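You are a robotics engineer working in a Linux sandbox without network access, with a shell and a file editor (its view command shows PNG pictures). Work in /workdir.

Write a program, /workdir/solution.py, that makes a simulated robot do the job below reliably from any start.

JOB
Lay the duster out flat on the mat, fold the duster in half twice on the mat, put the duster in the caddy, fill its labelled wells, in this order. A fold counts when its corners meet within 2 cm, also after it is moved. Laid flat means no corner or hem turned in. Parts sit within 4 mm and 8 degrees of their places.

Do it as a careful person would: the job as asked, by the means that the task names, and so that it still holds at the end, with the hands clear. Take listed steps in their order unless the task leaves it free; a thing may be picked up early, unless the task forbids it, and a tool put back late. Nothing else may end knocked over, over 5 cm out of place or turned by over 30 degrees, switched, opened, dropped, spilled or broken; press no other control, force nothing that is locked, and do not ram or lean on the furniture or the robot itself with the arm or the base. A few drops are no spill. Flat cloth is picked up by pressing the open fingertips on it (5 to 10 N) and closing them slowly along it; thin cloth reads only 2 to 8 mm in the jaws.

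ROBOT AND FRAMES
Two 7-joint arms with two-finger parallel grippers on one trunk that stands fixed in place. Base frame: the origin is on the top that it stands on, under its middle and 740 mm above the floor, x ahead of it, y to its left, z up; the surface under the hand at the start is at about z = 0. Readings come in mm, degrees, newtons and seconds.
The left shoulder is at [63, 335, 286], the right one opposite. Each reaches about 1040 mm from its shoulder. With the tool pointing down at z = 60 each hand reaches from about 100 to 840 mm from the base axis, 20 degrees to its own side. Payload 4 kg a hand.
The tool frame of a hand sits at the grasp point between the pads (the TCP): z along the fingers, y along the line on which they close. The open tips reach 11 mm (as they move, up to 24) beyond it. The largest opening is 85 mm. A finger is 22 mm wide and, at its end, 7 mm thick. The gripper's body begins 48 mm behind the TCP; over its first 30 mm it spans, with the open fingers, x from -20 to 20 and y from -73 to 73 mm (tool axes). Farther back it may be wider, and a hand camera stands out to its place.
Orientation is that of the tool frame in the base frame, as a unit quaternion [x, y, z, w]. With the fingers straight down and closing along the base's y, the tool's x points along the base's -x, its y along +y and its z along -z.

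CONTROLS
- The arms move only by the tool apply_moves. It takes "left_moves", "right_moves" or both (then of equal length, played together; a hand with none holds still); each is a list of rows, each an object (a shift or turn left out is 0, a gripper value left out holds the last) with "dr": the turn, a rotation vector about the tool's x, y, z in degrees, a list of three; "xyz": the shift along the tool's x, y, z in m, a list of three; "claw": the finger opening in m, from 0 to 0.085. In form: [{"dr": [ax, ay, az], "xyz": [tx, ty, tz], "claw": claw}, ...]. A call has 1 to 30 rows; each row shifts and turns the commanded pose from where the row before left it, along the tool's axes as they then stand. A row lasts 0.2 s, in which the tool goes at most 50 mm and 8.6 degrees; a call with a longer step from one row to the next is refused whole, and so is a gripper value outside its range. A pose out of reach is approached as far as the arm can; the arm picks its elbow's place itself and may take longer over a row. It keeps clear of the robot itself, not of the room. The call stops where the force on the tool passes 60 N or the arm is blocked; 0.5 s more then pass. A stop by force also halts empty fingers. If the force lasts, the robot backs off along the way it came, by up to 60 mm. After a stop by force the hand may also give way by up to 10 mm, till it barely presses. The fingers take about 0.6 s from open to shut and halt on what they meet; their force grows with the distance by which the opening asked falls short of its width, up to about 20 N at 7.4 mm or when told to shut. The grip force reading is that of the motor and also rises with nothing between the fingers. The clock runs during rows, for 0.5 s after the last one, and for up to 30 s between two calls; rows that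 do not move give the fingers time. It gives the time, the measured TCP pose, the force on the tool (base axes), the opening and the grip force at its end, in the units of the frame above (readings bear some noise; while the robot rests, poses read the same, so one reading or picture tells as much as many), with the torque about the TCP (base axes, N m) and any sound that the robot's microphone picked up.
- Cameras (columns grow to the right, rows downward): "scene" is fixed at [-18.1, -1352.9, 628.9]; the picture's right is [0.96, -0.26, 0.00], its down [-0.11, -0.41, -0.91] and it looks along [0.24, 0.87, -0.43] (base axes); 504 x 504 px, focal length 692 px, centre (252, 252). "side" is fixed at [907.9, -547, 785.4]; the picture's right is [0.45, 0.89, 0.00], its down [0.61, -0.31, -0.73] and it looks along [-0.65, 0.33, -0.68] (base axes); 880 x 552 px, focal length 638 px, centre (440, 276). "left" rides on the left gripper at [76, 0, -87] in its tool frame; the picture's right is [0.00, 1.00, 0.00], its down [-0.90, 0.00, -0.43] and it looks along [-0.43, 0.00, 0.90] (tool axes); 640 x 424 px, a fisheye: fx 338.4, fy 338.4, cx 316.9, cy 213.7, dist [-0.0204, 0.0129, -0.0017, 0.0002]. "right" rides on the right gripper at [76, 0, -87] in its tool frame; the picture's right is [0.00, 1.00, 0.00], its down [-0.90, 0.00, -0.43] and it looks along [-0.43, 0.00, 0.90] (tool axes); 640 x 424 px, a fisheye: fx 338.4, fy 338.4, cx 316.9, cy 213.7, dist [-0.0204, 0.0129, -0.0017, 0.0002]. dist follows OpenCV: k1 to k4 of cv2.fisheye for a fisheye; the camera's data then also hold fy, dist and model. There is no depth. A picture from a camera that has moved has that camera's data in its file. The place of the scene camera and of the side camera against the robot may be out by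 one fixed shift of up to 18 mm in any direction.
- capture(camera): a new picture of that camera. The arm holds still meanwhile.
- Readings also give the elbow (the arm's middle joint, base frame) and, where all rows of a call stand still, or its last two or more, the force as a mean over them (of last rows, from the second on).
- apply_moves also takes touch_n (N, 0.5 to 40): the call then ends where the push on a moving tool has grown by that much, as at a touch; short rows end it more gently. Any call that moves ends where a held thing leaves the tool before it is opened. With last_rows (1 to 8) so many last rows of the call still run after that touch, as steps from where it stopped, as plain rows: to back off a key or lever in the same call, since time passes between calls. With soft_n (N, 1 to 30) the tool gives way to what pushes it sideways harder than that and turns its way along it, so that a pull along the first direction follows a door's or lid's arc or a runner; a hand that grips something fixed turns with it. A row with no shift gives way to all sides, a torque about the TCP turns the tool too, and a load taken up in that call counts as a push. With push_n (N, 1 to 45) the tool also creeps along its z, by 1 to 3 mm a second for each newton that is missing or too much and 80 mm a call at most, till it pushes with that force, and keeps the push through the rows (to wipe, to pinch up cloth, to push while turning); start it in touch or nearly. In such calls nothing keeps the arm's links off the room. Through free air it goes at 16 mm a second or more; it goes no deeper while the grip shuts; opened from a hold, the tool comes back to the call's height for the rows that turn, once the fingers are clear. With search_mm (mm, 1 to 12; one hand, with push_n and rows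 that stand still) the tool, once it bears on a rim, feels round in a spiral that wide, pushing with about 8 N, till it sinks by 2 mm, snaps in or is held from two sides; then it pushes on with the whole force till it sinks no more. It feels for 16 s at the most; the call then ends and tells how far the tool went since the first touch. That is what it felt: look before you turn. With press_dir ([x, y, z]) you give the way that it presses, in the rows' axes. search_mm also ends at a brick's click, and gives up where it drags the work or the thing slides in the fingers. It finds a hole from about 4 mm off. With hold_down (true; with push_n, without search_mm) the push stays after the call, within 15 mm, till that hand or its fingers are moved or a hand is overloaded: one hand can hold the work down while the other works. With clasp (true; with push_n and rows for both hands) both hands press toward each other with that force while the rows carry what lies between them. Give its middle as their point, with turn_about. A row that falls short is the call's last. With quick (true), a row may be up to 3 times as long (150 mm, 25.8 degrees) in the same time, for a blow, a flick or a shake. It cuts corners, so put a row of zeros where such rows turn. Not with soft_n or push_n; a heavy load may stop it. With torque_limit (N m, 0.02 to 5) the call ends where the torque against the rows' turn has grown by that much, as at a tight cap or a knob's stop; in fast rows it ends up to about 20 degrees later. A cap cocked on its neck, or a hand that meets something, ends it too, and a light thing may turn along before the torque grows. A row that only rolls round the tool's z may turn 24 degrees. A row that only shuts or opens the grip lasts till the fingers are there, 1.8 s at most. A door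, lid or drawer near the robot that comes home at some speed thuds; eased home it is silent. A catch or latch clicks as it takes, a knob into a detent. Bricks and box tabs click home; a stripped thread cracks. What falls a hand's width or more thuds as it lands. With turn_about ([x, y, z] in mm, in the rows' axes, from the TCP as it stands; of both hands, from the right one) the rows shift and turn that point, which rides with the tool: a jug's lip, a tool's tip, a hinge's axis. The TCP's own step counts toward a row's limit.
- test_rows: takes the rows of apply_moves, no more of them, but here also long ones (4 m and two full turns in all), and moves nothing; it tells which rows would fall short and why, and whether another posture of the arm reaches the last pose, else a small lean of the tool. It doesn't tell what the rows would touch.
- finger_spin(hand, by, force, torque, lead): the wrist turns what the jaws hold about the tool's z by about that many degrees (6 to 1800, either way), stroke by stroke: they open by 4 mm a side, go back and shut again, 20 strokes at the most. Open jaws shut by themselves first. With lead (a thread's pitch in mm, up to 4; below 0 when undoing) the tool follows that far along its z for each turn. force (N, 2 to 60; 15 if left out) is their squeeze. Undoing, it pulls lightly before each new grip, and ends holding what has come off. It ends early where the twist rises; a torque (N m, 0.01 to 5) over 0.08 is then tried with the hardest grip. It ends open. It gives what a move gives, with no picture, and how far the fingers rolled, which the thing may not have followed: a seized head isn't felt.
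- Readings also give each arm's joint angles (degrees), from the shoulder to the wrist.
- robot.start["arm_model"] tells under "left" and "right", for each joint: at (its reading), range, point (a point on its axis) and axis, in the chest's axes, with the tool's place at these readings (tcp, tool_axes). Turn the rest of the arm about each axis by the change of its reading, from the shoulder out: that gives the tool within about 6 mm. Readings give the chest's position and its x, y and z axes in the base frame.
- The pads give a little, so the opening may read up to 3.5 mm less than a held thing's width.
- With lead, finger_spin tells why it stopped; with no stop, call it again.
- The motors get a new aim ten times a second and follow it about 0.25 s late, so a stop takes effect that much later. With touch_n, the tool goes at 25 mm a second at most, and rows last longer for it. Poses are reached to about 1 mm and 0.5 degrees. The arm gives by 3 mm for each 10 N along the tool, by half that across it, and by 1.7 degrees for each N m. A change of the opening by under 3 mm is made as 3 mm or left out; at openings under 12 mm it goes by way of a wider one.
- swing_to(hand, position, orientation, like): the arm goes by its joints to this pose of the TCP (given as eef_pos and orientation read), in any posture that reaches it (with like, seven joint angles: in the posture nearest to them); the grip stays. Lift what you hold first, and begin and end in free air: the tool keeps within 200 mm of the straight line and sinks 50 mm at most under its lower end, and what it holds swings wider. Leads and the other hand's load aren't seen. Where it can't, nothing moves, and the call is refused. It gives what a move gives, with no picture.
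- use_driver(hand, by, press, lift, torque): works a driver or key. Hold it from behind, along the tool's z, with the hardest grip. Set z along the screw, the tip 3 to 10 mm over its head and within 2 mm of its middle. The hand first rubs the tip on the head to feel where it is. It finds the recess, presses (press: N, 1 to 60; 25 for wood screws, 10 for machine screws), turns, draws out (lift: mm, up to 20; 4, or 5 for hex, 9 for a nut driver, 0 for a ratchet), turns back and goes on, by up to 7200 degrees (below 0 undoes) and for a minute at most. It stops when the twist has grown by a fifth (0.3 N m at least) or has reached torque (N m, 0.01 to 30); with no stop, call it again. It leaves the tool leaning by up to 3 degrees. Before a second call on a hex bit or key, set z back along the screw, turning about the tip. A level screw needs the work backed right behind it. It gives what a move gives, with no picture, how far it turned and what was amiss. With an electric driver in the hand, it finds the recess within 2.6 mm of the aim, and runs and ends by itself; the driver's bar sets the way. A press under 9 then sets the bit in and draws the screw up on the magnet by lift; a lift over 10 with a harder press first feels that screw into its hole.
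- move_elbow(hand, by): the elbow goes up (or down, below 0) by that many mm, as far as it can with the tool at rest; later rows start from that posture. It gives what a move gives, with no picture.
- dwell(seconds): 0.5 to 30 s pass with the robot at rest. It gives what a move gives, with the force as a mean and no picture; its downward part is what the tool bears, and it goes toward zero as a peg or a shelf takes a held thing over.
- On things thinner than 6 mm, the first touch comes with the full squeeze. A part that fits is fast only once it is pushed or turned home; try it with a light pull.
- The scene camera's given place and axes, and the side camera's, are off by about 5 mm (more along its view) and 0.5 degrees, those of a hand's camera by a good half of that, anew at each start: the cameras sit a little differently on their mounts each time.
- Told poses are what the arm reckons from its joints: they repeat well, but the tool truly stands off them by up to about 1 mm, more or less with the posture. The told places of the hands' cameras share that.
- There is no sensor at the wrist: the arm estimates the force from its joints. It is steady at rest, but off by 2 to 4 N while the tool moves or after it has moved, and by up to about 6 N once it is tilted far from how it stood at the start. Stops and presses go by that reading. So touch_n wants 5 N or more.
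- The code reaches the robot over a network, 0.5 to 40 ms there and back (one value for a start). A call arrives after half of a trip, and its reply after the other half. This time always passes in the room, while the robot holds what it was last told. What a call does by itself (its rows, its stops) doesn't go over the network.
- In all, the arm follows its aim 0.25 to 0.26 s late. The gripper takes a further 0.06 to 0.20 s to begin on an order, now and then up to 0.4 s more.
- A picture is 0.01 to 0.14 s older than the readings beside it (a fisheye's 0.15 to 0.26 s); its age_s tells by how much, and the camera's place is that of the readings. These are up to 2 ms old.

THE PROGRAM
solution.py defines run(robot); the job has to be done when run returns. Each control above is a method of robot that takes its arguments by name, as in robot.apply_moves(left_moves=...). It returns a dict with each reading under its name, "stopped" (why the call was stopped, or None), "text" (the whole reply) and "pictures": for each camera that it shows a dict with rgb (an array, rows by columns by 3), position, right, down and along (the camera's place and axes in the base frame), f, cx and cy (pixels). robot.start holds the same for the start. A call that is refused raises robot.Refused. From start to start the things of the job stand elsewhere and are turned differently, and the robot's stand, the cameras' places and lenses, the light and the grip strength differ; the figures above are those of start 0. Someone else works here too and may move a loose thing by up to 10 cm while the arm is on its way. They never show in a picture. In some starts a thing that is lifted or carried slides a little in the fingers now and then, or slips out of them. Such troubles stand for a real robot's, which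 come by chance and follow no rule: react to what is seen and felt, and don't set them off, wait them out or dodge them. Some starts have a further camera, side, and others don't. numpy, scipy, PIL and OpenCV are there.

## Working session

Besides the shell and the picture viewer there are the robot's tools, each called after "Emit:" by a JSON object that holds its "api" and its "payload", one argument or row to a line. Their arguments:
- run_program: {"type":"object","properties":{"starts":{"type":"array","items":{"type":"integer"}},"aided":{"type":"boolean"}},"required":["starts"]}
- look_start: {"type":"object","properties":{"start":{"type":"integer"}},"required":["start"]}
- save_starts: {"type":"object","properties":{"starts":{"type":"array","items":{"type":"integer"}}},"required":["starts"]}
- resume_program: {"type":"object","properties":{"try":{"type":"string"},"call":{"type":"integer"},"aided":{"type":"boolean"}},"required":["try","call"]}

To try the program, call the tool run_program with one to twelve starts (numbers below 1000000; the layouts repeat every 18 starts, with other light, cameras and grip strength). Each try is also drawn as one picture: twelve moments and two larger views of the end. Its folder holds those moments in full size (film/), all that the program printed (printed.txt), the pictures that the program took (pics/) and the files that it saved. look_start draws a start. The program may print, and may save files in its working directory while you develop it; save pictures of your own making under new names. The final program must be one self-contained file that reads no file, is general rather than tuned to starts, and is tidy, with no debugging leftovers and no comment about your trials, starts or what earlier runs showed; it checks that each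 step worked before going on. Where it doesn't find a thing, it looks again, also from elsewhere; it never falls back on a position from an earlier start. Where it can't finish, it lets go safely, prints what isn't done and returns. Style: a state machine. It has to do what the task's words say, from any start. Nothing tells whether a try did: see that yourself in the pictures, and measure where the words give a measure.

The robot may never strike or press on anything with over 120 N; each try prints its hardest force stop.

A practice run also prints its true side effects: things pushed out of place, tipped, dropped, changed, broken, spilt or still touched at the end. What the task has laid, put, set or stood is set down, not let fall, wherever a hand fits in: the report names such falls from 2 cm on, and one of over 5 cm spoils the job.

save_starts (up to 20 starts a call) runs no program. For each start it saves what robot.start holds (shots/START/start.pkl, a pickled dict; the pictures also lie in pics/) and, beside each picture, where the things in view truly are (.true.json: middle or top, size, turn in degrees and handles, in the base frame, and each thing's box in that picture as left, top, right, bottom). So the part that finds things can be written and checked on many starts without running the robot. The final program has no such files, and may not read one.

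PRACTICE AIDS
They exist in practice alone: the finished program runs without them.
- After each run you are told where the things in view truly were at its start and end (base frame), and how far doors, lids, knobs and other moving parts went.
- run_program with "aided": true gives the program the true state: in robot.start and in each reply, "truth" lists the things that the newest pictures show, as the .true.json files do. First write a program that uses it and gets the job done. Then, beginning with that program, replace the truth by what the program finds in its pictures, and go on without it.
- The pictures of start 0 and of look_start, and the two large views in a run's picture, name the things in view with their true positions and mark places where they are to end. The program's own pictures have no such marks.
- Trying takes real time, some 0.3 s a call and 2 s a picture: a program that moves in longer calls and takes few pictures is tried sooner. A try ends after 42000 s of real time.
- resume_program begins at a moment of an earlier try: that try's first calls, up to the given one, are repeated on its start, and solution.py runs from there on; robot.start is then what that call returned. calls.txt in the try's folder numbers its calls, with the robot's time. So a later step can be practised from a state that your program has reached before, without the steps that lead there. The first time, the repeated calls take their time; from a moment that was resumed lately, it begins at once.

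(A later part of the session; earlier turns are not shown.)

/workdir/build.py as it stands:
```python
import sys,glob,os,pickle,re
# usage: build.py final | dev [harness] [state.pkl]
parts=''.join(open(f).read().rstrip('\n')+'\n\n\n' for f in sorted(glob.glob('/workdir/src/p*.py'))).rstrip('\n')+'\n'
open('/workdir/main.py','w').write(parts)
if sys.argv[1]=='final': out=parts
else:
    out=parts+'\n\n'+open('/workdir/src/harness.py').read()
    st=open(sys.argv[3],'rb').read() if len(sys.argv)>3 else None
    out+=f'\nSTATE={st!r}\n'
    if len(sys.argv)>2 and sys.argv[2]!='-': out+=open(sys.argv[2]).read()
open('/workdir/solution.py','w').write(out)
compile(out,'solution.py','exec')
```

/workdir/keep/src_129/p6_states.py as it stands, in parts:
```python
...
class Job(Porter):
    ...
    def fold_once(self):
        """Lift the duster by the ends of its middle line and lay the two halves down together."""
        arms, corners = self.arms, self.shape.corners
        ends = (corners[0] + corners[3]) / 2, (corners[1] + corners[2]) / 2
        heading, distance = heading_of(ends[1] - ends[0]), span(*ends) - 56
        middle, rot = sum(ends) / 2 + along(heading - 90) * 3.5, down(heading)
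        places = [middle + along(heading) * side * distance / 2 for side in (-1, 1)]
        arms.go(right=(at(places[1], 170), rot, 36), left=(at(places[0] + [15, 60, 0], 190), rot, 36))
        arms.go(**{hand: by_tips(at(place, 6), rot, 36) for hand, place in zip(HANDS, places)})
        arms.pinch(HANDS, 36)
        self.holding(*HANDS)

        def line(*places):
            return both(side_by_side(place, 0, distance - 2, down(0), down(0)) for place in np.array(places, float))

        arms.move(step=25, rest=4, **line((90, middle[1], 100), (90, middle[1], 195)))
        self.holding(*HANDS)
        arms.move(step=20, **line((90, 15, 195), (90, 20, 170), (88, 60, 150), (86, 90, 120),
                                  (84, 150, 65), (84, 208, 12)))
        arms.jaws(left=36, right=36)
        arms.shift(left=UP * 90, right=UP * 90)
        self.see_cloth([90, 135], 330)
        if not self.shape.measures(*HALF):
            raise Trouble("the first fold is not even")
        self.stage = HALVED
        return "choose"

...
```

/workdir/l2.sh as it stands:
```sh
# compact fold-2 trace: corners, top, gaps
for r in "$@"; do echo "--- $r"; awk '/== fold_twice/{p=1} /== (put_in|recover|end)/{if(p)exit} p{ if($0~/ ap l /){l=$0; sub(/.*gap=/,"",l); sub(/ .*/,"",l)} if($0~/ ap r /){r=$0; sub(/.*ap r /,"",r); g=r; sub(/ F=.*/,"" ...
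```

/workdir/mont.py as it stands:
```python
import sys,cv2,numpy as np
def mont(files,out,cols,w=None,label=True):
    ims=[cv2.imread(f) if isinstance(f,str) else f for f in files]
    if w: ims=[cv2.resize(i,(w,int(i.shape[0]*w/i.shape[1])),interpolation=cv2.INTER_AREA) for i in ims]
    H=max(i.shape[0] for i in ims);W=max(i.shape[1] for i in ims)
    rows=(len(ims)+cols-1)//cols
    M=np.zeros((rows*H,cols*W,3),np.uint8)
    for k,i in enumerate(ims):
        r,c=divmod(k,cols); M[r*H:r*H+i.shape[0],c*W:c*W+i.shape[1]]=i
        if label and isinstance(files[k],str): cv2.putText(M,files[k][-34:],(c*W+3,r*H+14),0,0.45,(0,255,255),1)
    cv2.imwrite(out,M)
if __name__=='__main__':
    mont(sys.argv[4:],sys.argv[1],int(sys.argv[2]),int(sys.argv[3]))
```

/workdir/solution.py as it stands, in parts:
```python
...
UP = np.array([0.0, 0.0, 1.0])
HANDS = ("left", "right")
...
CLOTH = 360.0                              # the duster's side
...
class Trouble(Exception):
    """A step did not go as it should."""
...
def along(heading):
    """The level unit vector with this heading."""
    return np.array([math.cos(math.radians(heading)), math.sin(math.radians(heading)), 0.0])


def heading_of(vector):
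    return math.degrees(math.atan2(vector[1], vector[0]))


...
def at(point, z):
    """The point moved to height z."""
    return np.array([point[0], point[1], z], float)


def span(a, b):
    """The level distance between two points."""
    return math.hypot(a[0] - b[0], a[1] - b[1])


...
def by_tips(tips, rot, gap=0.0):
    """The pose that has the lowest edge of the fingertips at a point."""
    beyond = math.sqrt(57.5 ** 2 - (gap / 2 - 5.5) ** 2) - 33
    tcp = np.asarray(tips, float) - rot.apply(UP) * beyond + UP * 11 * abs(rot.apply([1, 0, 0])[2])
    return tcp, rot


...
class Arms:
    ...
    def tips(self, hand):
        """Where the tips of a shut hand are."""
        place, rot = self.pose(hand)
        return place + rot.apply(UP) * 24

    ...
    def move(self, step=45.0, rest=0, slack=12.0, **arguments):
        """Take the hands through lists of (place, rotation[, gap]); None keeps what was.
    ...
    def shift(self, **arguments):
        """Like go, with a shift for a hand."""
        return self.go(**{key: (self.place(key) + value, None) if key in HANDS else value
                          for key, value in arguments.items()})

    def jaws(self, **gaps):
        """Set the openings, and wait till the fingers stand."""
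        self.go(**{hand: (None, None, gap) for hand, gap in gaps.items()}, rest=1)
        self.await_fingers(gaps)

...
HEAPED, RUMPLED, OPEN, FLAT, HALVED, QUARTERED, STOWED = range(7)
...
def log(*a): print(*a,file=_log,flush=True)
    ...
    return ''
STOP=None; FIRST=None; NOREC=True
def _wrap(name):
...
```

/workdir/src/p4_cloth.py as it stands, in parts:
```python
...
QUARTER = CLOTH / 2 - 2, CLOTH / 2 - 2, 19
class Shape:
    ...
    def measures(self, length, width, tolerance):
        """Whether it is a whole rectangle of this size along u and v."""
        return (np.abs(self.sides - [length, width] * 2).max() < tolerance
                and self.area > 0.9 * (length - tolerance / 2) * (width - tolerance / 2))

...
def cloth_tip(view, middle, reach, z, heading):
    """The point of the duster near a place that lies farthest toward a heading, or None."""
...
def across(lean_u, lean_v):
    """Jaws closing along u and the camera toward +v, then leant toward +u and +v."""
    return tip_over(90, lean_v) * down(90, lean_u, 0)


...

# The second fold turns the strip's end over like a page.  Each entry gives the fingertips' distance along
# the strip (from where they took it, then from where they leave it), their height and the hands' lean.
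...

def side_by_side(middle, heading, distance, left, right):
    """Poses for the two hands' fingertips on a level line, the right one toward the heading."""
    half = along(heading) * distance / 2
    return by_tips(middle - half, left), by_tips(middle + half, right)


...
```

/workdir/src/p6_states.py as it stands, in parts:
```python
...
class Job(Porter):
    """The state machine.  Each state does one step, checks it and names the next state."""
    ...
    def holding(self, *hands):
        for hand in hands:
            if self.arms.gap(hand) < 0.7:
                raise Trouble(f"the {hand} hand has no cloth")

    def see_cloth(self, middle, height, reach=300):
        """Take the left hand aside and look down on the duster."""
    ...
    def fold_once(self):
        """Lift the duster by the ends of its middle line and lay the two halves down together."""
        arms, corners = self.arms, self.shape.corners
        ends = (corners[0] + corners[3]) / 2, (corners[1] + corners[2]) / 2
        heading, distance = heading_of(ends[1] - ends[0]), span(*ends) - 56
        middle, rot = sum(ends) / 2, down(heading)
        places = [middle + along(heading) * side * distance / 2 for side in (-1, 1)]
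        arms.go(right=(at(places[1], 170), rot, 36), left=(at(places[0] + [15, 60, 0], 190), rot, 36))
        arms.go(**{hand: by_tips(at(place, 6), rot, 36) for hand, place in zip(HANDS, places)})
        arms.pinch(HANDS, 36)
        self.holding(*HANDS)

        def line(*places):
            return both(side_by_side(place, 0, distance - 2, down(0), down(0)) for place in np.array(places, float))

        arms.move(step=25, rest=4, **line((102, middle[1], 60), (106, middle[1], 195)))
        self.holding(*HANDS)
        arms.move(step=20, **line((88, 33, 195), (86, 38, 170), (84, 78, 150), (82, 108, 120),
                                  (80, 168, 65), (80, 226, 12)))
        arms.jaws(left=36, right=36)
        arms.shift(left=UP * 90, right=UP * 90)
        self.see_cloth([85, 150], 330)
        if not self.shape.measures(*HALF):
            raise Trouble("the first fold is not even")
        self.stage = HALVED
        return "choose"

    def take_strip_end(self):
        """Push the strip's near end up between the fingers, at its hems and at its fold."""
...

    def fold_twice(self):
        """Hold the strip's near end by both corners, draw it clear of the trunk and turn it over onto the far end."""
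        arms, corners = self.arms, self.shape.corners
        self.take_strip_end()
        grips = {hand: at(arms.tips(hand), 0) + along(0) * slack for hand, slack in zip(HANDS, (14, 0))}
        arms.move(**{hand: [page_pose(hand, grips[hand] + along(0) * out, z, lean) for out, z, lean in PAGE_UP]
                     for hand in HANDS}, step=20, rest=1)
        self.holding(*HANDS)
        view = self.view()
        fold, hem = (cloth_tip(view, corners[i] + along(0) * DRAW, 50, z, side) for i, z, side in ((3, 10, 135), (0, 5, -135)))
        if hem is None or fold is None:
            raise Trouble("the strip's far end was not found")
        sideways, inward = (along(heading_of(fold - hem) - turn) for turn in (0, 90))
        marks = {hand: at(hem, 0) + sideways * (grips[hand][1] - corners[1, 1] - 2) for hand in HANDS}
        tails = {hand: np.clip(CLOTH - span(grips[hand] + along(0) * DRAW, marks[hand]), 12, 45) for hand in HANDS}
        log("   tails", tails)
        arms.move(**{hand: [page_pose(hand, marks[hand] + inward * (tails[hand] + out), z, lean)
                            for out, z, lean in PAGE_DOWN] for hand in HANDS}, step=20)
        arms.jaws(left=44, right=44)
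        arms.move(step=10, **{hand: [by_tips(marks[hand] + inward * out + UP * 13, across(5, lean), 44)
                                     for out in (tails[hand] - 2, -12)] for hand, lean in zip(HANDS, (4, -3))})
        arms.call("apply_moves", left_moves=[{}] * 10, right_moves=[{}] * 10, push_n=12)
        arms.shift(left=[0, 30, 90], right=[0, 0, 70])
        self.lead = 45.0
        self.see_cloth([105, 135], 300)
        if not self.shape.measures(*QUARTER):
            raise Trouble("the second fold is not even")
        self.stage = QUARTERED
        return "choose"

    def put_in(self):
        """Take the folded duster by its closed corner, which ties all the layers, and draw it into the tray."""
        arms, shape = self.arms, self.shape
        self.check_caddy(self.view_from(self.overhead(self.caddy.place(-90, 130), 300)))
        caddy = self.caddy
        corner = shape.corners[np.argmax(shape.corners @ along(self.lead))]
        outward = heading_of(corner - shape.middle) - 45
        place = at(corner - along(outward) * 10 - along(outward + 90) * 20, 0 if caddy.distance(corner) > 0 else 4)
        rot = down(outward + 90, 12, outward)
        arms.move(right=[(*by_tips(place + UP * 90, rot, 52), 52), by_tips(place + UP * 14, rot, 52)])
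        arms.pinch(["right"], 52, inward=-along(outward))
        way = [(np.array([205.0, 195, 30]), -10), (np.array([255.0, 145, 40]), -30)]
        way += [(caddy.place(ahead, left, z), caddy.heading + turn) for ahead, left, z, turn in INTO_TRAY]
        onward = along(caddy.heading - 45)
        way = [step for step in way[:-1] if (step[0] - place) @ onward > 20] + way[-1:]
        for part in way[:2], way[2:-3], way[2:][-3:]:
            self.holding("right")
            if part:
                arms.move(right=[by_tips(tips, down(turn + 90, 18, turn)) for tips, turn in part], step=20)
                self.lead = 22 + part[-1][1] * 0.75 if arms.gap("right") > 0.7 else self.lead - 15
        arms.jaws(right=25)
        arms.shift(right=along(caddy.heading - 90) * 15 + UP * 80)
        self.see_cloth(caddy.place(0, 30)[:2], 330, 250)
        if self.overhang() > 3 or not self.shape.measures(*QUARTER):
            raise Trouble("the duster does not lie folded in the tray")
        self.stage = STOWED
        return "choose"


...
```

View /workdir/a.png

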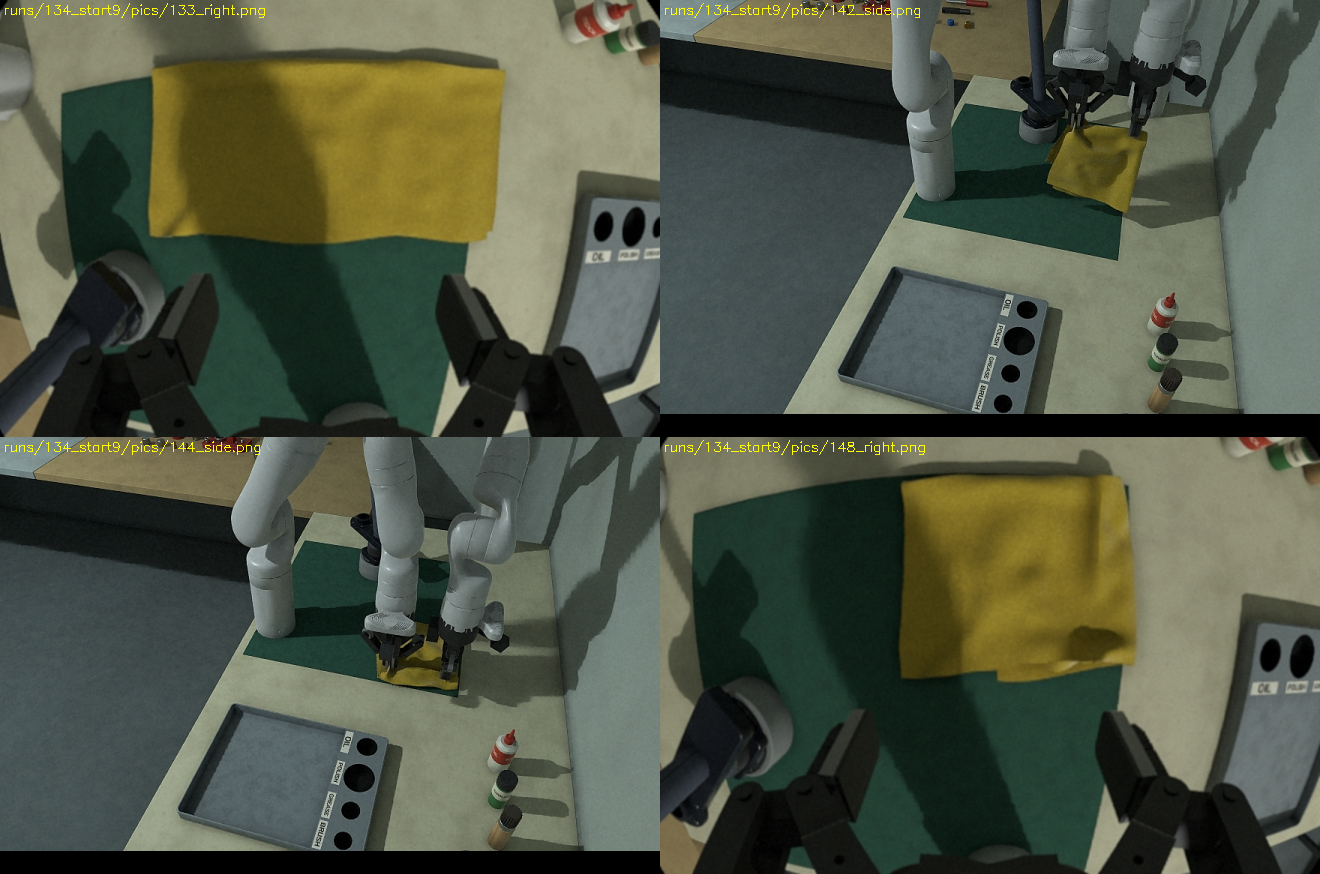

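```bash
cd /workdir && python - <<'E'
p='src/p6_states.py'; s=open(p).read()
old=s[s.index("        arms.move(step=20, **line((88, 33, 195)"):s.index("        arms.jaws(left=36, right=36)")]
s=s.replace(old,'''        arms.move(step=20, **line((92, 15, 195), (90, 20, 170), (88, 60, 150), (86, 90, 120),
                                  (84, 150, 65), (84, 208, 12)))
''').replace("self.see_cloth([85, 150], 330)","self.see_cloth([90, 135], 330)")
a=s.index('    def fold_twice(self):'); b=s.index('    def put_in(self):')
s=s[:a]+'''    def strip_end(self, middle, outward):
        """Look for the strip's loose end; give its corner at the hems and the direction along it."""
        view = self.view()
        hem, fold = (cloth_tip(view, at(middle, 0) + [0, side * 88, 0], 55, z, heading_of([outward, side]))
                     for side, z in ((-1, 5), (1, 10)))
        if hem is None or fold is None:
            raise Trouble("the strip's loose end was not found")
        return at(hem, 0), along(heading_of(fold - hem))

    def fold_twice(self):
        """Lift the strip by one end, lay half of it down and lay the other half back over that."""
        arms, corners = self.arms, self.shape.corners
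        self.take_strip_end()
        grips = {hand: at(arms.tips(hand), 0) + along(0) * (DRAW + slack) for hand, slack in zip(HANDS, (14, 0))}
        levels = {hand: grips[hand][1] - corners[1, 1] - 2 for hand in HANDS}

        def lead(places, inward, way):
            arms.move(step=20, rest=2, **{hand: [strip_pose(hand, places[hand] + inward * back, z, lean)
                                                 for back, z, lean in way] for hand in HANDS})
            self.holding(*HANDS)

        lead(grips, along(180), TAKE_UP)
        hem, sideways = self.strip_end((corners[0] + corners[3]) / 2 + [DRAW, 0, 0], -1)
        tails = {hand: np.clip(CLOTH - span(grips[hand], hem + sideways * levels[hand]), 12, 45) for hand in HANDS}
        log("   tails", tails)
        lead({hand: at(grips[hand] * [0, 1, 0] + [200 + 25 - tails[hand], 0, 0], 0) for hand in HANDS}, along(180), HANG)
        hem, sideways = self.strip_end([200, 135], 1)
        inward = np.cross(UP, sideways)
        marks = {hand: hem + sideways * levels[hand] for hand in HANDS}
        lead({hand: marks[hand] + inward * tails[hand] for hand in HANDS}, inward, LAY_BACK)
        arms.jaws(left=36, right=36)
        arms.move(step=10, **{hand: [by_tips(marks[hand] + inward * back + UP * 14, across(-5, lean), 36)
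                                     for back in (tails[hand], -10)] for hand, lean in zip(HANDS, (4, -3))})
        arms.shift(left=[0, 30, 90], right=[0, 0, 70])
        self.lead = 135.0
        self.see_cloth([105, 135], 300)
        if not self.shape.measures(*QUARTER):
            raise Trouble("the second fold is not even")
        self.stage = QUARTERED
        return "choose"

'''+s[b:]
open(p,'w').write(s)
p='src/p4_cloth.py'; s=open(p).read()
a=s.index('# The second fold turns'); b=s.index('def side_by_side')
s=s[:a]+'''# The ways of the strip's held end in the second fold: how far back along the strip, how high, and the hands' lean.
DRAW = 40
TAKE_UP = (DRAW - 6, 14, 6), (0, 24, 3), (25, 65, 0), (120, 150, 0)
HANG = (60, 300, 0), (-20, 355, 0), (-20, 338, 0), (15, 318, 0), (60, 280, 0), (125, 205, 0)
LAY_BACK = (158, 160, 0), (150, 140, 0), (100, 112, 0), (48, 68, 3), (16, 36, 5), (0, 17, 6)


def strip_pose(hand, place, height, lean):
    """A hand's pose over a place while both hold the strip's end; they lean apart."""
    return by_tips(at(place, height), across(lean, 8 if hand == "left" else -5))


'''+s[b:]
open(p,'w').write(s)
open('x18.py','w').write('''
_se=Job.strip_end
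def _s(self,*a):
    self.arms.robot.capture(camera='side'); return _se(self,*a)
Job.strip_end=_s
''')
E
python build.py dev x18.py runs/099_start9/state_107_fold_twice.pkl; sed -i 's/^STOP=None/STOP="put_in"/' solution.py
```

```text
(no output)
```

Emit:
{"api": "resume_program", "payload": {
  "try": "099_start9",
  "call": 107,
  "aided": true
}}

```text
start 9: the program ran to its end; ended at 250 s after 12 calls; force stops 0; side effects: none; picture: runs/135_start9/film.png
truly, at the start (base frame, mm): duster middle [409.0, -511.0, 17.0], its own corners [[263.0, -524.0, 12.0], [407.0, -664.0, 5.0], [523.0, -552.0, 5.0], [393.0, -367.0, 5.0]], 35% lying open; mat top [110.0, -103.0, 2.0], turned 45.0 degrees; caddy top [407.0, -510.0, 4.0], turned 45.0 degrees; caddy middle [434.0, -483.0, 13.0], turned -45.0 degrees; tool oil dropper middle [206.0, -420.0, 54.0], turned -105.0 degrees; polish tin middle [362.0, -257.0, 23.0], turned 96.0 degrees; grease stick middle [258.0, -356.0, 40.0], turned -135.0 degrees; round brush middle [316.0, -374.0, 53.0], turned -57.0 degrees; short thirty-two socket middle [524.0, -744.0, 19.0], turned 151.0 degrees; deep twenty-four socket middle [584.0, -682.0, 33.0], turned -57.0 degrees; spark plug socket middle [641.0, -624.0, 32.0], turned -66.0 degrees; tall socket extension middle [638.0, -740.0, 63.0], turned -75.0 degrees; deep eighteen socket middle [576.0, -797.0, 33.0], turned 165.0 degrees; deep twenty-seven socket middle [698.0, -679.0, 33.0], turned -60.0 degrees; drive adaptor middle [705.0, -565.0, 20.0], turned -58.0 degrees; short twenty-four socket middle [756.0, -619.0, 19.0], turned 175.0 degrees
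truly, at the end (base frame, mm): duster middle [266.0, -104.0, 7.0], its own corners [[267.0, -229.0, 3.0], [249.0, -217.0, 8.0], [250.0, -215.0, 8.0], [303.0, -218.0, 3.0]], 28% lying open; mat top [110.0, -103.0, 2.0], turned 45.0 degrees; caddy top [407.0, -510.0, 4.0], turned 44.0 degrees; caddy middle [434.0, -483.0, 13.0], turned -46.0 degrees; tool oil dropper middle [596.0, -142.0, 54.0], turned -149.0 degrees; polish tin middle [716.0, -329.0, 23.0], turned 96.0 degrees; grease stick middle [647.0, -195.0, 40.0], turned 135.0 degrees; round brush middle [698.0, -245.0, 53.0], turned -57.0 degrees
fold_twice: a move fell short of its pose
The job is done.
```

```bash
cd /workdir && R=$(ls runs | tail -1); sh l2.sh $R | cut -c1-150; grep tails runs/$R/log.txt; python mont.py a.png 3 500 $(ls runs/$R/pics/*.png | tail -5)
```

```text
--- 135_start9
 [[-101,45,5],[260,45,2],[268,53,1],[-93,53,3]] D 369/369 top 18.0 L54.4 R54.4 [254.6 68.5 119.6]
 [[-101,45,5],[260,45,2],[268,53,1],[-93,53,3]] D 369/369 top 17.0 L54.4 R54.4 [255.3 69.5 30. ]
 [[-100,44,5],[226,50,8],[226,57,3],[-93,52,3]] D 326/326 top 19.0 L6.8 R3.6 [228.7 71.2 27.5]
 [[-69,45,4],[145,50,153],[146,57,148],[-61,52,3]] D 215/261 top 164.0 L4.4 R3.2 [144.3 70.4 173.2]
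 cloth_tip [-65.5 45.3 5. ]
 cloth_tip [-56.4 219.9 10. ]
 [[192,20,3],[71,51,210],[71,57,205],[214,52,3]] D 143/252 top 223.0 L4.4 R3.2 [70.3 71.1 230. ]
 cloth_tip [190.5 19.3 5. ]
 cloth_tip [198.9 203.7 10. ]
 [[198,21,3],[150,23,38],[150,30,32],[218,55,3]] D 75/83 top 48.0 L4.4 R3.2 [151.1 43.3 57.4]
!! TROUBLE a move fell short of its pose
   tails {'left': np.float64(15.036243775850494), 'right': np.float64(29.030511558019327)}
```

View /workdir/a.png

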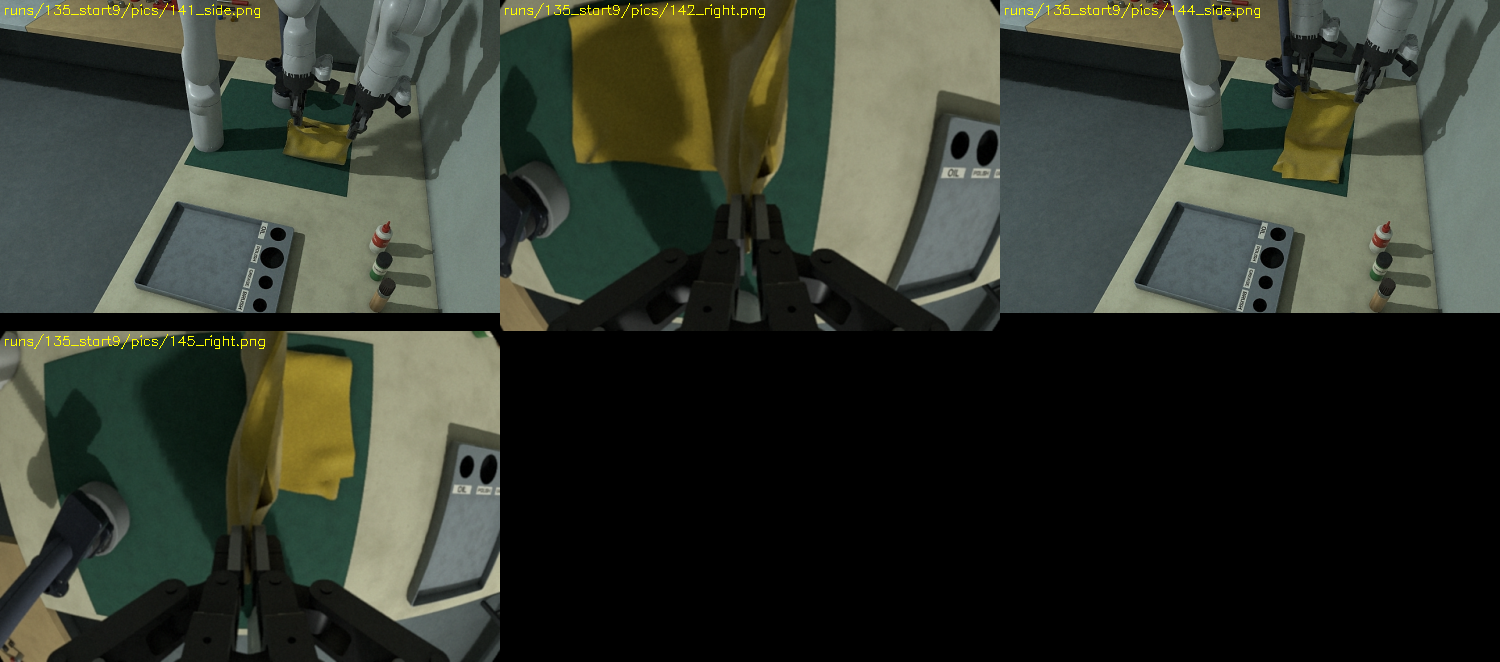

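```bash
cd /workdir; wc -l src/*.py; cat src/p1_core.py src/p4_cloth.py
```

```text
  109 src/harness.py
  318 src/p1_core.py
  286 src/p2_view.py
  223 src/p3_items.py
  112 src/p4_cloth.py
  341 src/p5_job.py
  421 src/p6_states.py
 1810 total
"""Lay the duster flat, fold it twice, put it in the caddy and fill the caddy's wells.

Lengths are in mm and angles in degrees.  Once the mat has been found, places are given in the
mat's frame: the origin is its middle, u runs along an edge toward the caddy, v to the left of
that, z up.  Headings count from u toward v.
"""
import collections
import dataclasses
import functools
import itertools
import math

import cv2
import numpy as np
from scipy import ndimage, optimize
from scipy.spatial.transform import Rotation

UP = np.array([0.0, 0.0, 1.0])
HANDS = ("left", "right")
CAMERA = np.array([76.0, 0.0, -87.0])      # a hand camera in its tool frame
WRIST = 310.0                              # from the TCP back to the wrist
MAT_TOP = 2.0
CLOTH = 360.0                              # the duster's side
WALL = 425.0                               # the hands stay at lower v than this


class Trouble(Exception):
    """A step did not go as it should."""


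# ---------------------------------------------------------------- geometry

def along(heading):
    """The level unit vector with this heading."""
    return np.array([math.cos(math.radians(heading)), math.sin(math.radians(heading)), 0.0])


def heading_of(vector):
    return math.degrees(math.atan2(vector[1], vector[0]))


def wrap(angle, period=360.0):
    return (angle + period / 2) % period - period / 2


def at(point, z):
    """The point moved to height z."""
    return np.array([point[0], point[1], z], float)


def span(a, b):
    """The level distance between two points."""
    return math.hypot(a[0] - b[0], a[1] - b[1])


def tip_over(toward, angle):
    return Rotation.from_rotvec(along(toward + 90) * math.radians(angle))


def down(camera, lean=0.0, toward=None):
    """Fingers down, the camera on the side given by a heading, the wrist leaning to another."""
    upright = Rotation.from_euler("z", camera + 180, degrees=True) * Rotation.from_quat([0, 1, 0, 0])
    return tip_over(camera if toward is None else toward, lean) * upright


def attitude(rot):
    """The camera's heading, and the lean as a rotation vector in axes turned by that heading."""
    fingers = rot.apply(UP)
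    lean = tip_over(heading_of(-fingers), math.degrees(math.atan2(span(fingers, UP), -fingers[2])))
    camera = heading_of((lean.inv() * rot).apply([1, 0, 0]))
    return camera, Rotation.from_euler("z", -camera, degrees=True).apply(lean.as_rotvec())


def by_tips(tips, rot, gap=0.0):
    """The pose that has the lowest edge of the fingertips at a point."""
    beyond = math.sqrt(57.5 ** 2 - (gap / 2 - 5.5) ** 2) - 33
    tcp = np.asarray(tips, float) - rot.apply(UP) * beyond + UP * 11 * abs(rot.apply([1, 0, 0])[2])
    return tcp, rot


def by_camera(place, rot):
    """The pose that has the hand's camera at a point."""
    return np.asarray(place, float) - rot.apply(CAMERA), rot


class Frame:
    """A level frame, given in the base frame."""

    def __init__(self, origin=(0, 0, 0), heading=0.0):
        self.origin = at(origin, 0)
        self.turn = Rotation.from_euler("z", heading, degrees=True)

    def to_base(self, point):
        return self.origin + self.turn.apply(np.asarray(point, float))

    def from_base(self, point):
        return self.turn.inv().apply(np.asarray(point, float) - self.origin)


# ---------------------------------------------------------------- arms

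class Chain:
    """The joints of one arm, in the base frame."""

    def __init__(self, model, chest):
        self.zero = np.array(model["at"])
        self.limits = np.array(model["range"])
        self.points = np.array(model["point"]) + chest
        self.axes = np.array(model["axis"]) / np.linalg.norm(model["axis"], axis=1)[:, None]
        self.tcp = np.array(model["tcp"]) + chest
        self.tool = Rotation.from_matrix(np.array(model["tool_axes"]).T).as_matrix()

    def forward(self, angles):
        rot, shift, points, axes = np.eye(3), np.zeros(3), [], []
        for point, axis, angle in zip(self.points, self.axes, angles - self.zero):
            points.append(rot @ point + shift)
            axes.append(rot @ axis)
            turn = cv2.Rodrigues(axes[-1] * math.radians(angle))[0]
            rot, shift = turn @ rot, turn @ (shift - points[-1]) + points[-1]
        return rot @ self.tcp + shift, rot @ self.tool, np.array(points), np.array(axes)

    def solve(self, place, rot):
        """Joint angles with the elbow up, and by how much they miss the pose."""
        out = heading_of(place - rot.apply(UP) * WRIST - self.points[0])
        sign = np.sign(self.axes[0][2])
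        angles = np.array([sign * out, 20, 0, 100, 0, 60, -sign * wrap(out - heading_of(rot.apply([1, 0, 0])))])
        goal = rot.as_matrix()
        for _ in range(60):
            tcp, tool, points, axes = self.forward(angles)
            miss = np.r_[place - tcp, 300 * cv2.Rodrigues(goal @ tool.T)[0].ravel()]
            jacobian = np.vstack([np.cross(axes, tcp - points).T, 300 * axes.T])
            inverse = jacobian.T @ np.linalg.inv(jacobian @ jacobian.T + 100 * np.eye(6))
            elbow_up = np.array([0, 0, -0.5 * math.radians(angles[2]), 0, 0, 0, 0])
            change = inverse @ miss + elbow_up - inverse @ (jacobian @ elbow_up)
            change *= min(1.0, 0.4 / max(np.abs(change).max(), 1e-9))
            angles = np.clip(angles + np.degrees(change), self.limits[:, 0], self.limits[:, 1])
            if np.abs(change).max() < 1e-3:
                break
        return angles, np.linalg.norm(miss)


class Arms:
    """Both arms, moved by poses in the work frame."""

    def __init__(self, robot):
        self.robot = robot
        self.now = robot.start
        self.frame = Frame()
        chest = np.array(robot.start["chest position"])
        self.chains = {hand: Chain(robot.start["arm_model"][hand], chest) for hand in HANDS}

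    def pose(self, hand):
        return (self.frame.from_base(self.now[hand + "_eef_pos"]),
                self.frame.turn.inv() * Rotation.from_quat(self.now[hand + "_orientation"]))

    def place(self, hand):
        return self.pose(hand)[0]

    def tips(self, hand):
        """Where the tips of a shut hand are."""
        place, rot = self.pose(hand)
        return place + rot.apply(UP) * 24

    def gap(self, hand):
        return self.now[hand + "_finger_gap"]

    def force(self, hand):
        return self.frame.turn.inv().apply(self.now[hand + "_wrist_force"])

    def foot(self, hand):
        return at(self.frame.from_base(self.chains[hand].points[0]), 0)

    def posture(self, hand, pose):
        return self.chains[hand].solve(self.frame.to_base(pose[0]), self.frame.turn * pose[1])

    def call(self, name, **arguments):
        try:
            self.now = getattr(self.robot, name)(**arguments)
        except self.robot.Refused as refusal:
            raise Trouble(f"a move was refused: {refusal}") from refusal
        return self.now["stopped"]

    def between(self, hand, start, end):
        """The way from one pose to another, as a function of 0 to 1, rolling as the wrist allows."""
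        (camera0, lean0), (camera1, lean1) = attitude(start[1]), attitude(end[1])
        out0, out1 = (heading_of(p - rot.apply(UP) * WRIST - self.foot(hand)) for p, rot in (start, end))
        roll = wrap(out1 - out0) + wrap(camera1 - out1) - wrap(camera0 - out0)
        if abs(wrap(roll)) < 60:
            roll = wrap(roll)

        def pose(share):
            camera = camera0 + roll * share
            lean = Rotation.from_euler("z", camera, degrees=True).apply(lean0 + (lean1 - lean0) * share)
            return start[0] + (end[0] - start[0]) * share, Rotation.from_rotvec(lean) * down(camera)
        return pose

    def move(self, step=45.0, rest=0, slack=12.0, **arguments):
        """Take the hands through lists of (place, rotation[, gap]); None keeps what was.

        Returns True where a touch that was asked for ended the move.
        """
        ways = {hand: arguments.pop(hand) for hand in HANDS if hand in arguments}
        ends = {hand: self.pose(hand) for hand in ways}
        rows = {hand: [] for hand in ways}
        for stage in zip(*ways.values()):
            legs, count = {}, 1
            for hand, (place, rot, *gap) in zip(ways, stage):
                start = ends[hand]
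                ends[hand] = (start[0] if place is None else np.asarray(place, float),
                              start[1] if rot is None else rot)
                leg = self.between(hand, start, ends[hand])
                rate = max((leg(s)[1].inv() * leg(s + 0.01)[1]).magnitude() for s in (0, 0.5, 0.99)) * 100
                count = max(count, math.ceil(np.linalg.norm(ends[hand][0] - start[0]) / step),
                            math.ceil(math.degrees(rate) / 8.2))
                legs[hand] = leg, {"claw": gap[0] / 1000} if gap else {}
            for hand, (leg, claw) in legs.items():
                poses = [leg(i / count) for i in range(count + 1)]
                rows[hand] += [{"xyz": (rot0.inv().apply(place1 - place0) / 1000).tolist(),
                                "dr": (rot0.inv() * rot1).as_rotvec(degrees=True).tolist(), **claw}
                               for (place0, rot0), (place1, rot1) in zip(poses, poses[1:])]
        rows = {hand: some + [{}] * rest for hand, some in rows.items()}
        for first in range(0, len(next(iter(rows.values()))), 30):
            part = {hand + "_moves": some[first:first + 30] for hand, some in rows.items()}
            stopped = self.call("apply_moves", **part, **arguments)
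            if stopped and "as much as was asked" in stopped:
                return True
            if stopped and "left the tool" in stopped and min(map(self.gap, ways)) > 20:
                return self.go(step=step, rest=rest, slack=slack, **ends, **arguments)
            if stopped:
                raise Trouble(f"a move was stopped: {stopped}")
        for hand, (place, rot) in ends.items():
            reached, turned = self.pose(hand)
            if np.linalg.norm(reached - place) > slack or (turned.inv() * rot).magnitude() > 0.15:
                raise Trouble("a move fell short of its pose")
        return False

    def go(self, **arguments):
        """Like move, with one pose for a hand."""
        return self.move(**{key: [value] if key in HANDS else value for key, value in arguments.items()})

    def shift(self, **arguments):
        """Like go, with a shift for a hand."""
        return self.go(**{key: (self.place(key) + value, None) if key in HANDS else value
                          for key, value in arguments.items()})

    def jaws(self, **gaps):
        """Set the openings, and wait till the fingers stand."""
        self.go(**{hand: (None, None, gap) for hand, gap in gaps.items()}, rest=1)
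        self.await_fingers(gaps)

    def await_fingers(self, gaps):
        for _ in range(3):
            before = {hand: self.gap(hand) for hand in gaps}
            if all(abs(before[hand] - gap) < 4 for hand, gap in gaps.items()):
                break
            self.call("dwell", seconds=0.5)
            if all(abs(before[hand] - self.gap(hand)) < 0.5 for hand in gaps):
                break

    def pinch(self, hands, opening, push=6.0, inward=None):
        """Press the open fingertips on cloth and shut them slowly.

        With inward, the hand follows so that only the outer finger slides, in that direction.
        """
        gaps = [opening, *np.arange(opening - 5.5, 11.9, -5.5), 0.0]
        arguments = {}
        for hand in hands:
            to_tool = self.pose(hand)[1].inv()
            follow = np.zeros(3) if inward is None else to_tool.apply(inward) / 2000
            closing = [{"claw": gap / 1000, "xyz": (follow * (wider - gap)).tolist()}
                       for wider, gap in zip(gaps, gaps[1:])]
            arguments[hand + "_moves"] = [{}] * 3 + closing + [{}] * 3
            if len(hands) == 1:
                arguments["press_dir"] = to_tool.apply(-UP).tolist()
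        stopped = self.call("apply_moves", push_n=push, **arguments)
        if stopped:
            raise Trouble(f"a pinch was stopped: {stopped}")

    def drag(self, **shifts):
        """Press the fingertips on cloth and draw it along by a shift for each hand."""
        count = int(max(map(np.linalg.norm, shifts.values())) / 6) + 1
        steps = {hand: self.pose(hand)[1].inv().apply(shift) / count / 1000 for hand, shift in shifts.items()}
        rows = {hand + "_moves": [{}] * 3 + [{"xyz": step.tolist()}] * count + [{}] for hand, step in steps.items()}
        stopped = self.call("apply_moves", push_n=5, **rows)
        if stopped:
            raise Trouble(f"a stroke was stopped: {stopped}")

    def settle(self, hand):
        """Sink gently till what the hand holds bears on something."""
        downward = self.pose(hand)[1].inv().apply(-UP).tolist()
        for _ in range(3):
            before = self.place(hand)[2]
            self.call("apply_moves", **{hand + "_moves": [{}]}, push_n=6, press_dir=downward)
            if before - self.place(hand)[2] < 50:
                break

    def swing(self, hand, pose):
        """Go to a pose by the joints, into the posture with the elbow up."""
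        stopped = self.call("swing_to", hand=hand, position=self.frame.to_base(pose[0]).tolist(),
                            orientation=(self.frame.turn * pose[1]).as_quat().tolist(),
                            like=self.posture(hand, pose)[0].tolist())
        if stopped:
            raise Trouble(f"a swing was stopped: {stopped}")

    def raise_elbow(self, hand, allowed=45):
        """Bring an elbow that has sunk to one side back up, in free air."""
        if abs(self.now[hand + "_joint angles"][2]) > allowed:
            self.swing(hand, self.pose(hand))

    def reaches(self, hand, pose):
        """Whether the arm has this pose well within its range."""
        chain = self.chains[hand]
        wrist = self.frame.to_base(pose[0] - pose[1].apply(UP) * WRIST)
        if not 262 < np.linalg.norm(wrist - chain.points[1]) < 722:
            return False
        angles, miss = self.posture(hand, pose)
        room = np.minimum(angles - chain.limits[:, 0], chain.limits[:, 1] - angles)
        return miss < 3 and bool(np.all(room > [5, 5, 5, 2, 5, 8, 18]))
# ---------------------------------------------------------------- the duster

OUTWARD = np.array([[-1.0, -1, 0], [1, -1, 0], [1, 1, 0], [-1, 1, 0]])      # toward each corner
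HALF = CLOTH, CLOTH / 2 - 6, 18                   # the folded duster's length and width, and their tolerance
QUARTER = CLOTH / 2 - 2, CLOTH / 2 - 2, 19


class Shape:
    """The duster's outline from above, with its corners at (-u, -v), (+u, -v), (+u, +v) and (-u, +v)."""

    def __init__(self, area, outline):
        self.area, self.outline = area, outline
        turn = wrap(cv2.minAreaRect(outline[:, :2].astype(np.float32))[2], 90)
        diagonals = Rotation.from_euler("z", turn, degrees=True).apply(unit(OUTWARD))
        corners, bluntness = [], []
        for diagonal in diagonals:
            depth = (outline @ diagonal).max() - outline @ diagonal
            corners.append(outline[depth < 1.5].mean(0) + diagonal * 2)
            bluntness.append(np.ptp(outline[depth < 6] @ np.cross(UP, diagonal)))
        self.corners, self.bluntness = np.array(corners), np.array(bluntness)
        self.middle = self.corners.mean(0)
        self.sides = np.linalg.norm(np.roll(self.corners, -1, 0) - self.corners, axis=1)

    def measures(self, length, width, tolerance):
        """Whether it is a whole rectangle of this size along u and v."""
        return (np.abs(self.sides - [length, width] * 2).max() < tolerance
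                and self.area > 0.9 * (length - tolerance / 2) * (width - tolerance / 2))

    def lies_open(self):
        """Whether it lies on the mat in one layer, but for its corners."""
        return self.measures(CLOTH, CLOTH, 70) and span(self.middle, (90, 60)) < 110

    def end_at(self, level):
        """The point of the outline that lies farthest toward +u, within a finger's width of a value of v."""
        return np.array([self.outline[np.abs(self.outline[:, 1] - level) < 11, 0].max(), level, 0.0])

    def neighbours(self):
        """Places just inside the two points that look most like the ends of one hem; the right one first."""
        steps = np.linalg.norm(np.roll(self.outline, -1, 0) - self.outline, axis=1)
        marks = np.arange(0, steps.sum(), 3.0)
        points = self.outline[np.searchsorted(np.cumsum(steps), marks)]
        back, ahead = (unit(np.roll(points, shift, 0) - points) for shift in (11, -11))
        angles = np.degrees(np.arccos(np.clip((back * ahead).sum(1), -1, 1)))
        places = points + unit(back + ahead) * 33
        contour = self.outline[:, :2].astype(np.float32)
        tips = [i for i in np.flatnonzero(angles == ndimage.minimum_filter1d(angles, 21, mode="wrap"))
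                if angles[i] < 150 and cv2.pointPolygonTest(contour, places[i, :2].tolist(), True) > 8]

        def cost(pair):
            one, other = pair
            hem = abs(wrap(marks[one] - marks[other], steps.sum()))
            return (np.abs(angles[list(pair)] - 88).sum() + 0.3 * abs(hem - CLOTH)
                    + 0.1 * abs(span(points[one], points[other]) - CLOTH) + 0.04 * (points[one] + points[other])[0])

        pairs = [pair for pair in itertools.combinations(tips, 2) if 150 < span(*places[list(pair)]) < CLOTH - 25]
        return sorted(places[list(min(pairs, key=cost))], key=lambda place: place @ along(115)) if pairs else None


def cloth_mask(plan):
    mask = tidy(is_cloth(plan.rgb), 3)
    return cv2.morphologyEx(mask.astype(np.uint8), cv2.MORPH_CLOSE, np.ones((5, 5), np.uint8)) > 0


def find_cloth(view, middle, reach, z):
    """The shape of the duster, lying at about height z, or None."""
    plan = Plan(view, middle, reach, z)
    patches = plan.outlines(cloth_mask(plan))
    return Shape(*patches[0]) if patches and patches[0][0] > 6000 else None


def cloth_tip(view, middle, reach, z, heading):
    """The point of the duster near a place that lies farthest toward a heading, or None."""
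    plan = Plan(view, middle, reach, z, 0.7)
    patches = [points for area, points in plan.outlines(cloth_mask(plan)) if area > 200]
    if not patches:
        return None
    points = np.vstack(patches)
    tip = points[np.argmax(points @ along(heading))]
    return tip if np.abs(tip - middle)[:2].max() < reach - 3 else None


def across(lean_u, lean_v):
    """Jaws closing along u and the camera toward +v, then leant toward +u and +v."""
    return tip_over(90, lean_v) * down(90, lean_u, 0)


HANGING = down(-10, 28, 175), down(25, 5, 90)      # the left and the right hand, holding the duster up

# The folded duster's way into the tray: its closed corner's place in the tray's frame, and the turn.
INTO_TRAY = (-150, 150, 55, -60), (-90, 95, 65, -80), (-30, 38, 65, -90), (30, -20, 55, -90), (70, -58, 22, -90)

# The ways of the strip's held end in the second fold: how far back along the strip, how high, and the hands' lean.
DRAW = 40
TAKE_UP = (DRAW - 6, 14, 6), (0, 24, 3), (25, 65, 0), (120, 150, 0)
HANG = (60, 300, 0), (-20, 355, 0), (-20, 338, 0), (15, 318, 0), (60, 280, 0), (125, 205, 0)
LAY_BACK = (158, 160, 0), (150, 140, 0), (100, 112, 0), (48, 68, 3), (16, 36, 5), (0, 17, 6)


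def strip_pose(hand, place, height, lean):
    """A hand's pose over a place while both hold the strip's end; they lean apart."""
    return by_tips(at(place, height), across(lean, 8 if hand == "left" else -5))


def side_by_side(middle, heading, distance, left, right):
    """Poses for the two hands' fingertips on a level line, the right one toward the heading."""
    half = along(heading) * distance / 2
    return by_tips(middle - half, left), by_tips(middle + half, right)


def both(pairs):
    """Pairs of poses as the arguments of a move."""
    return dict(zip(HANDS, map(list, zip(*pairs))))
```

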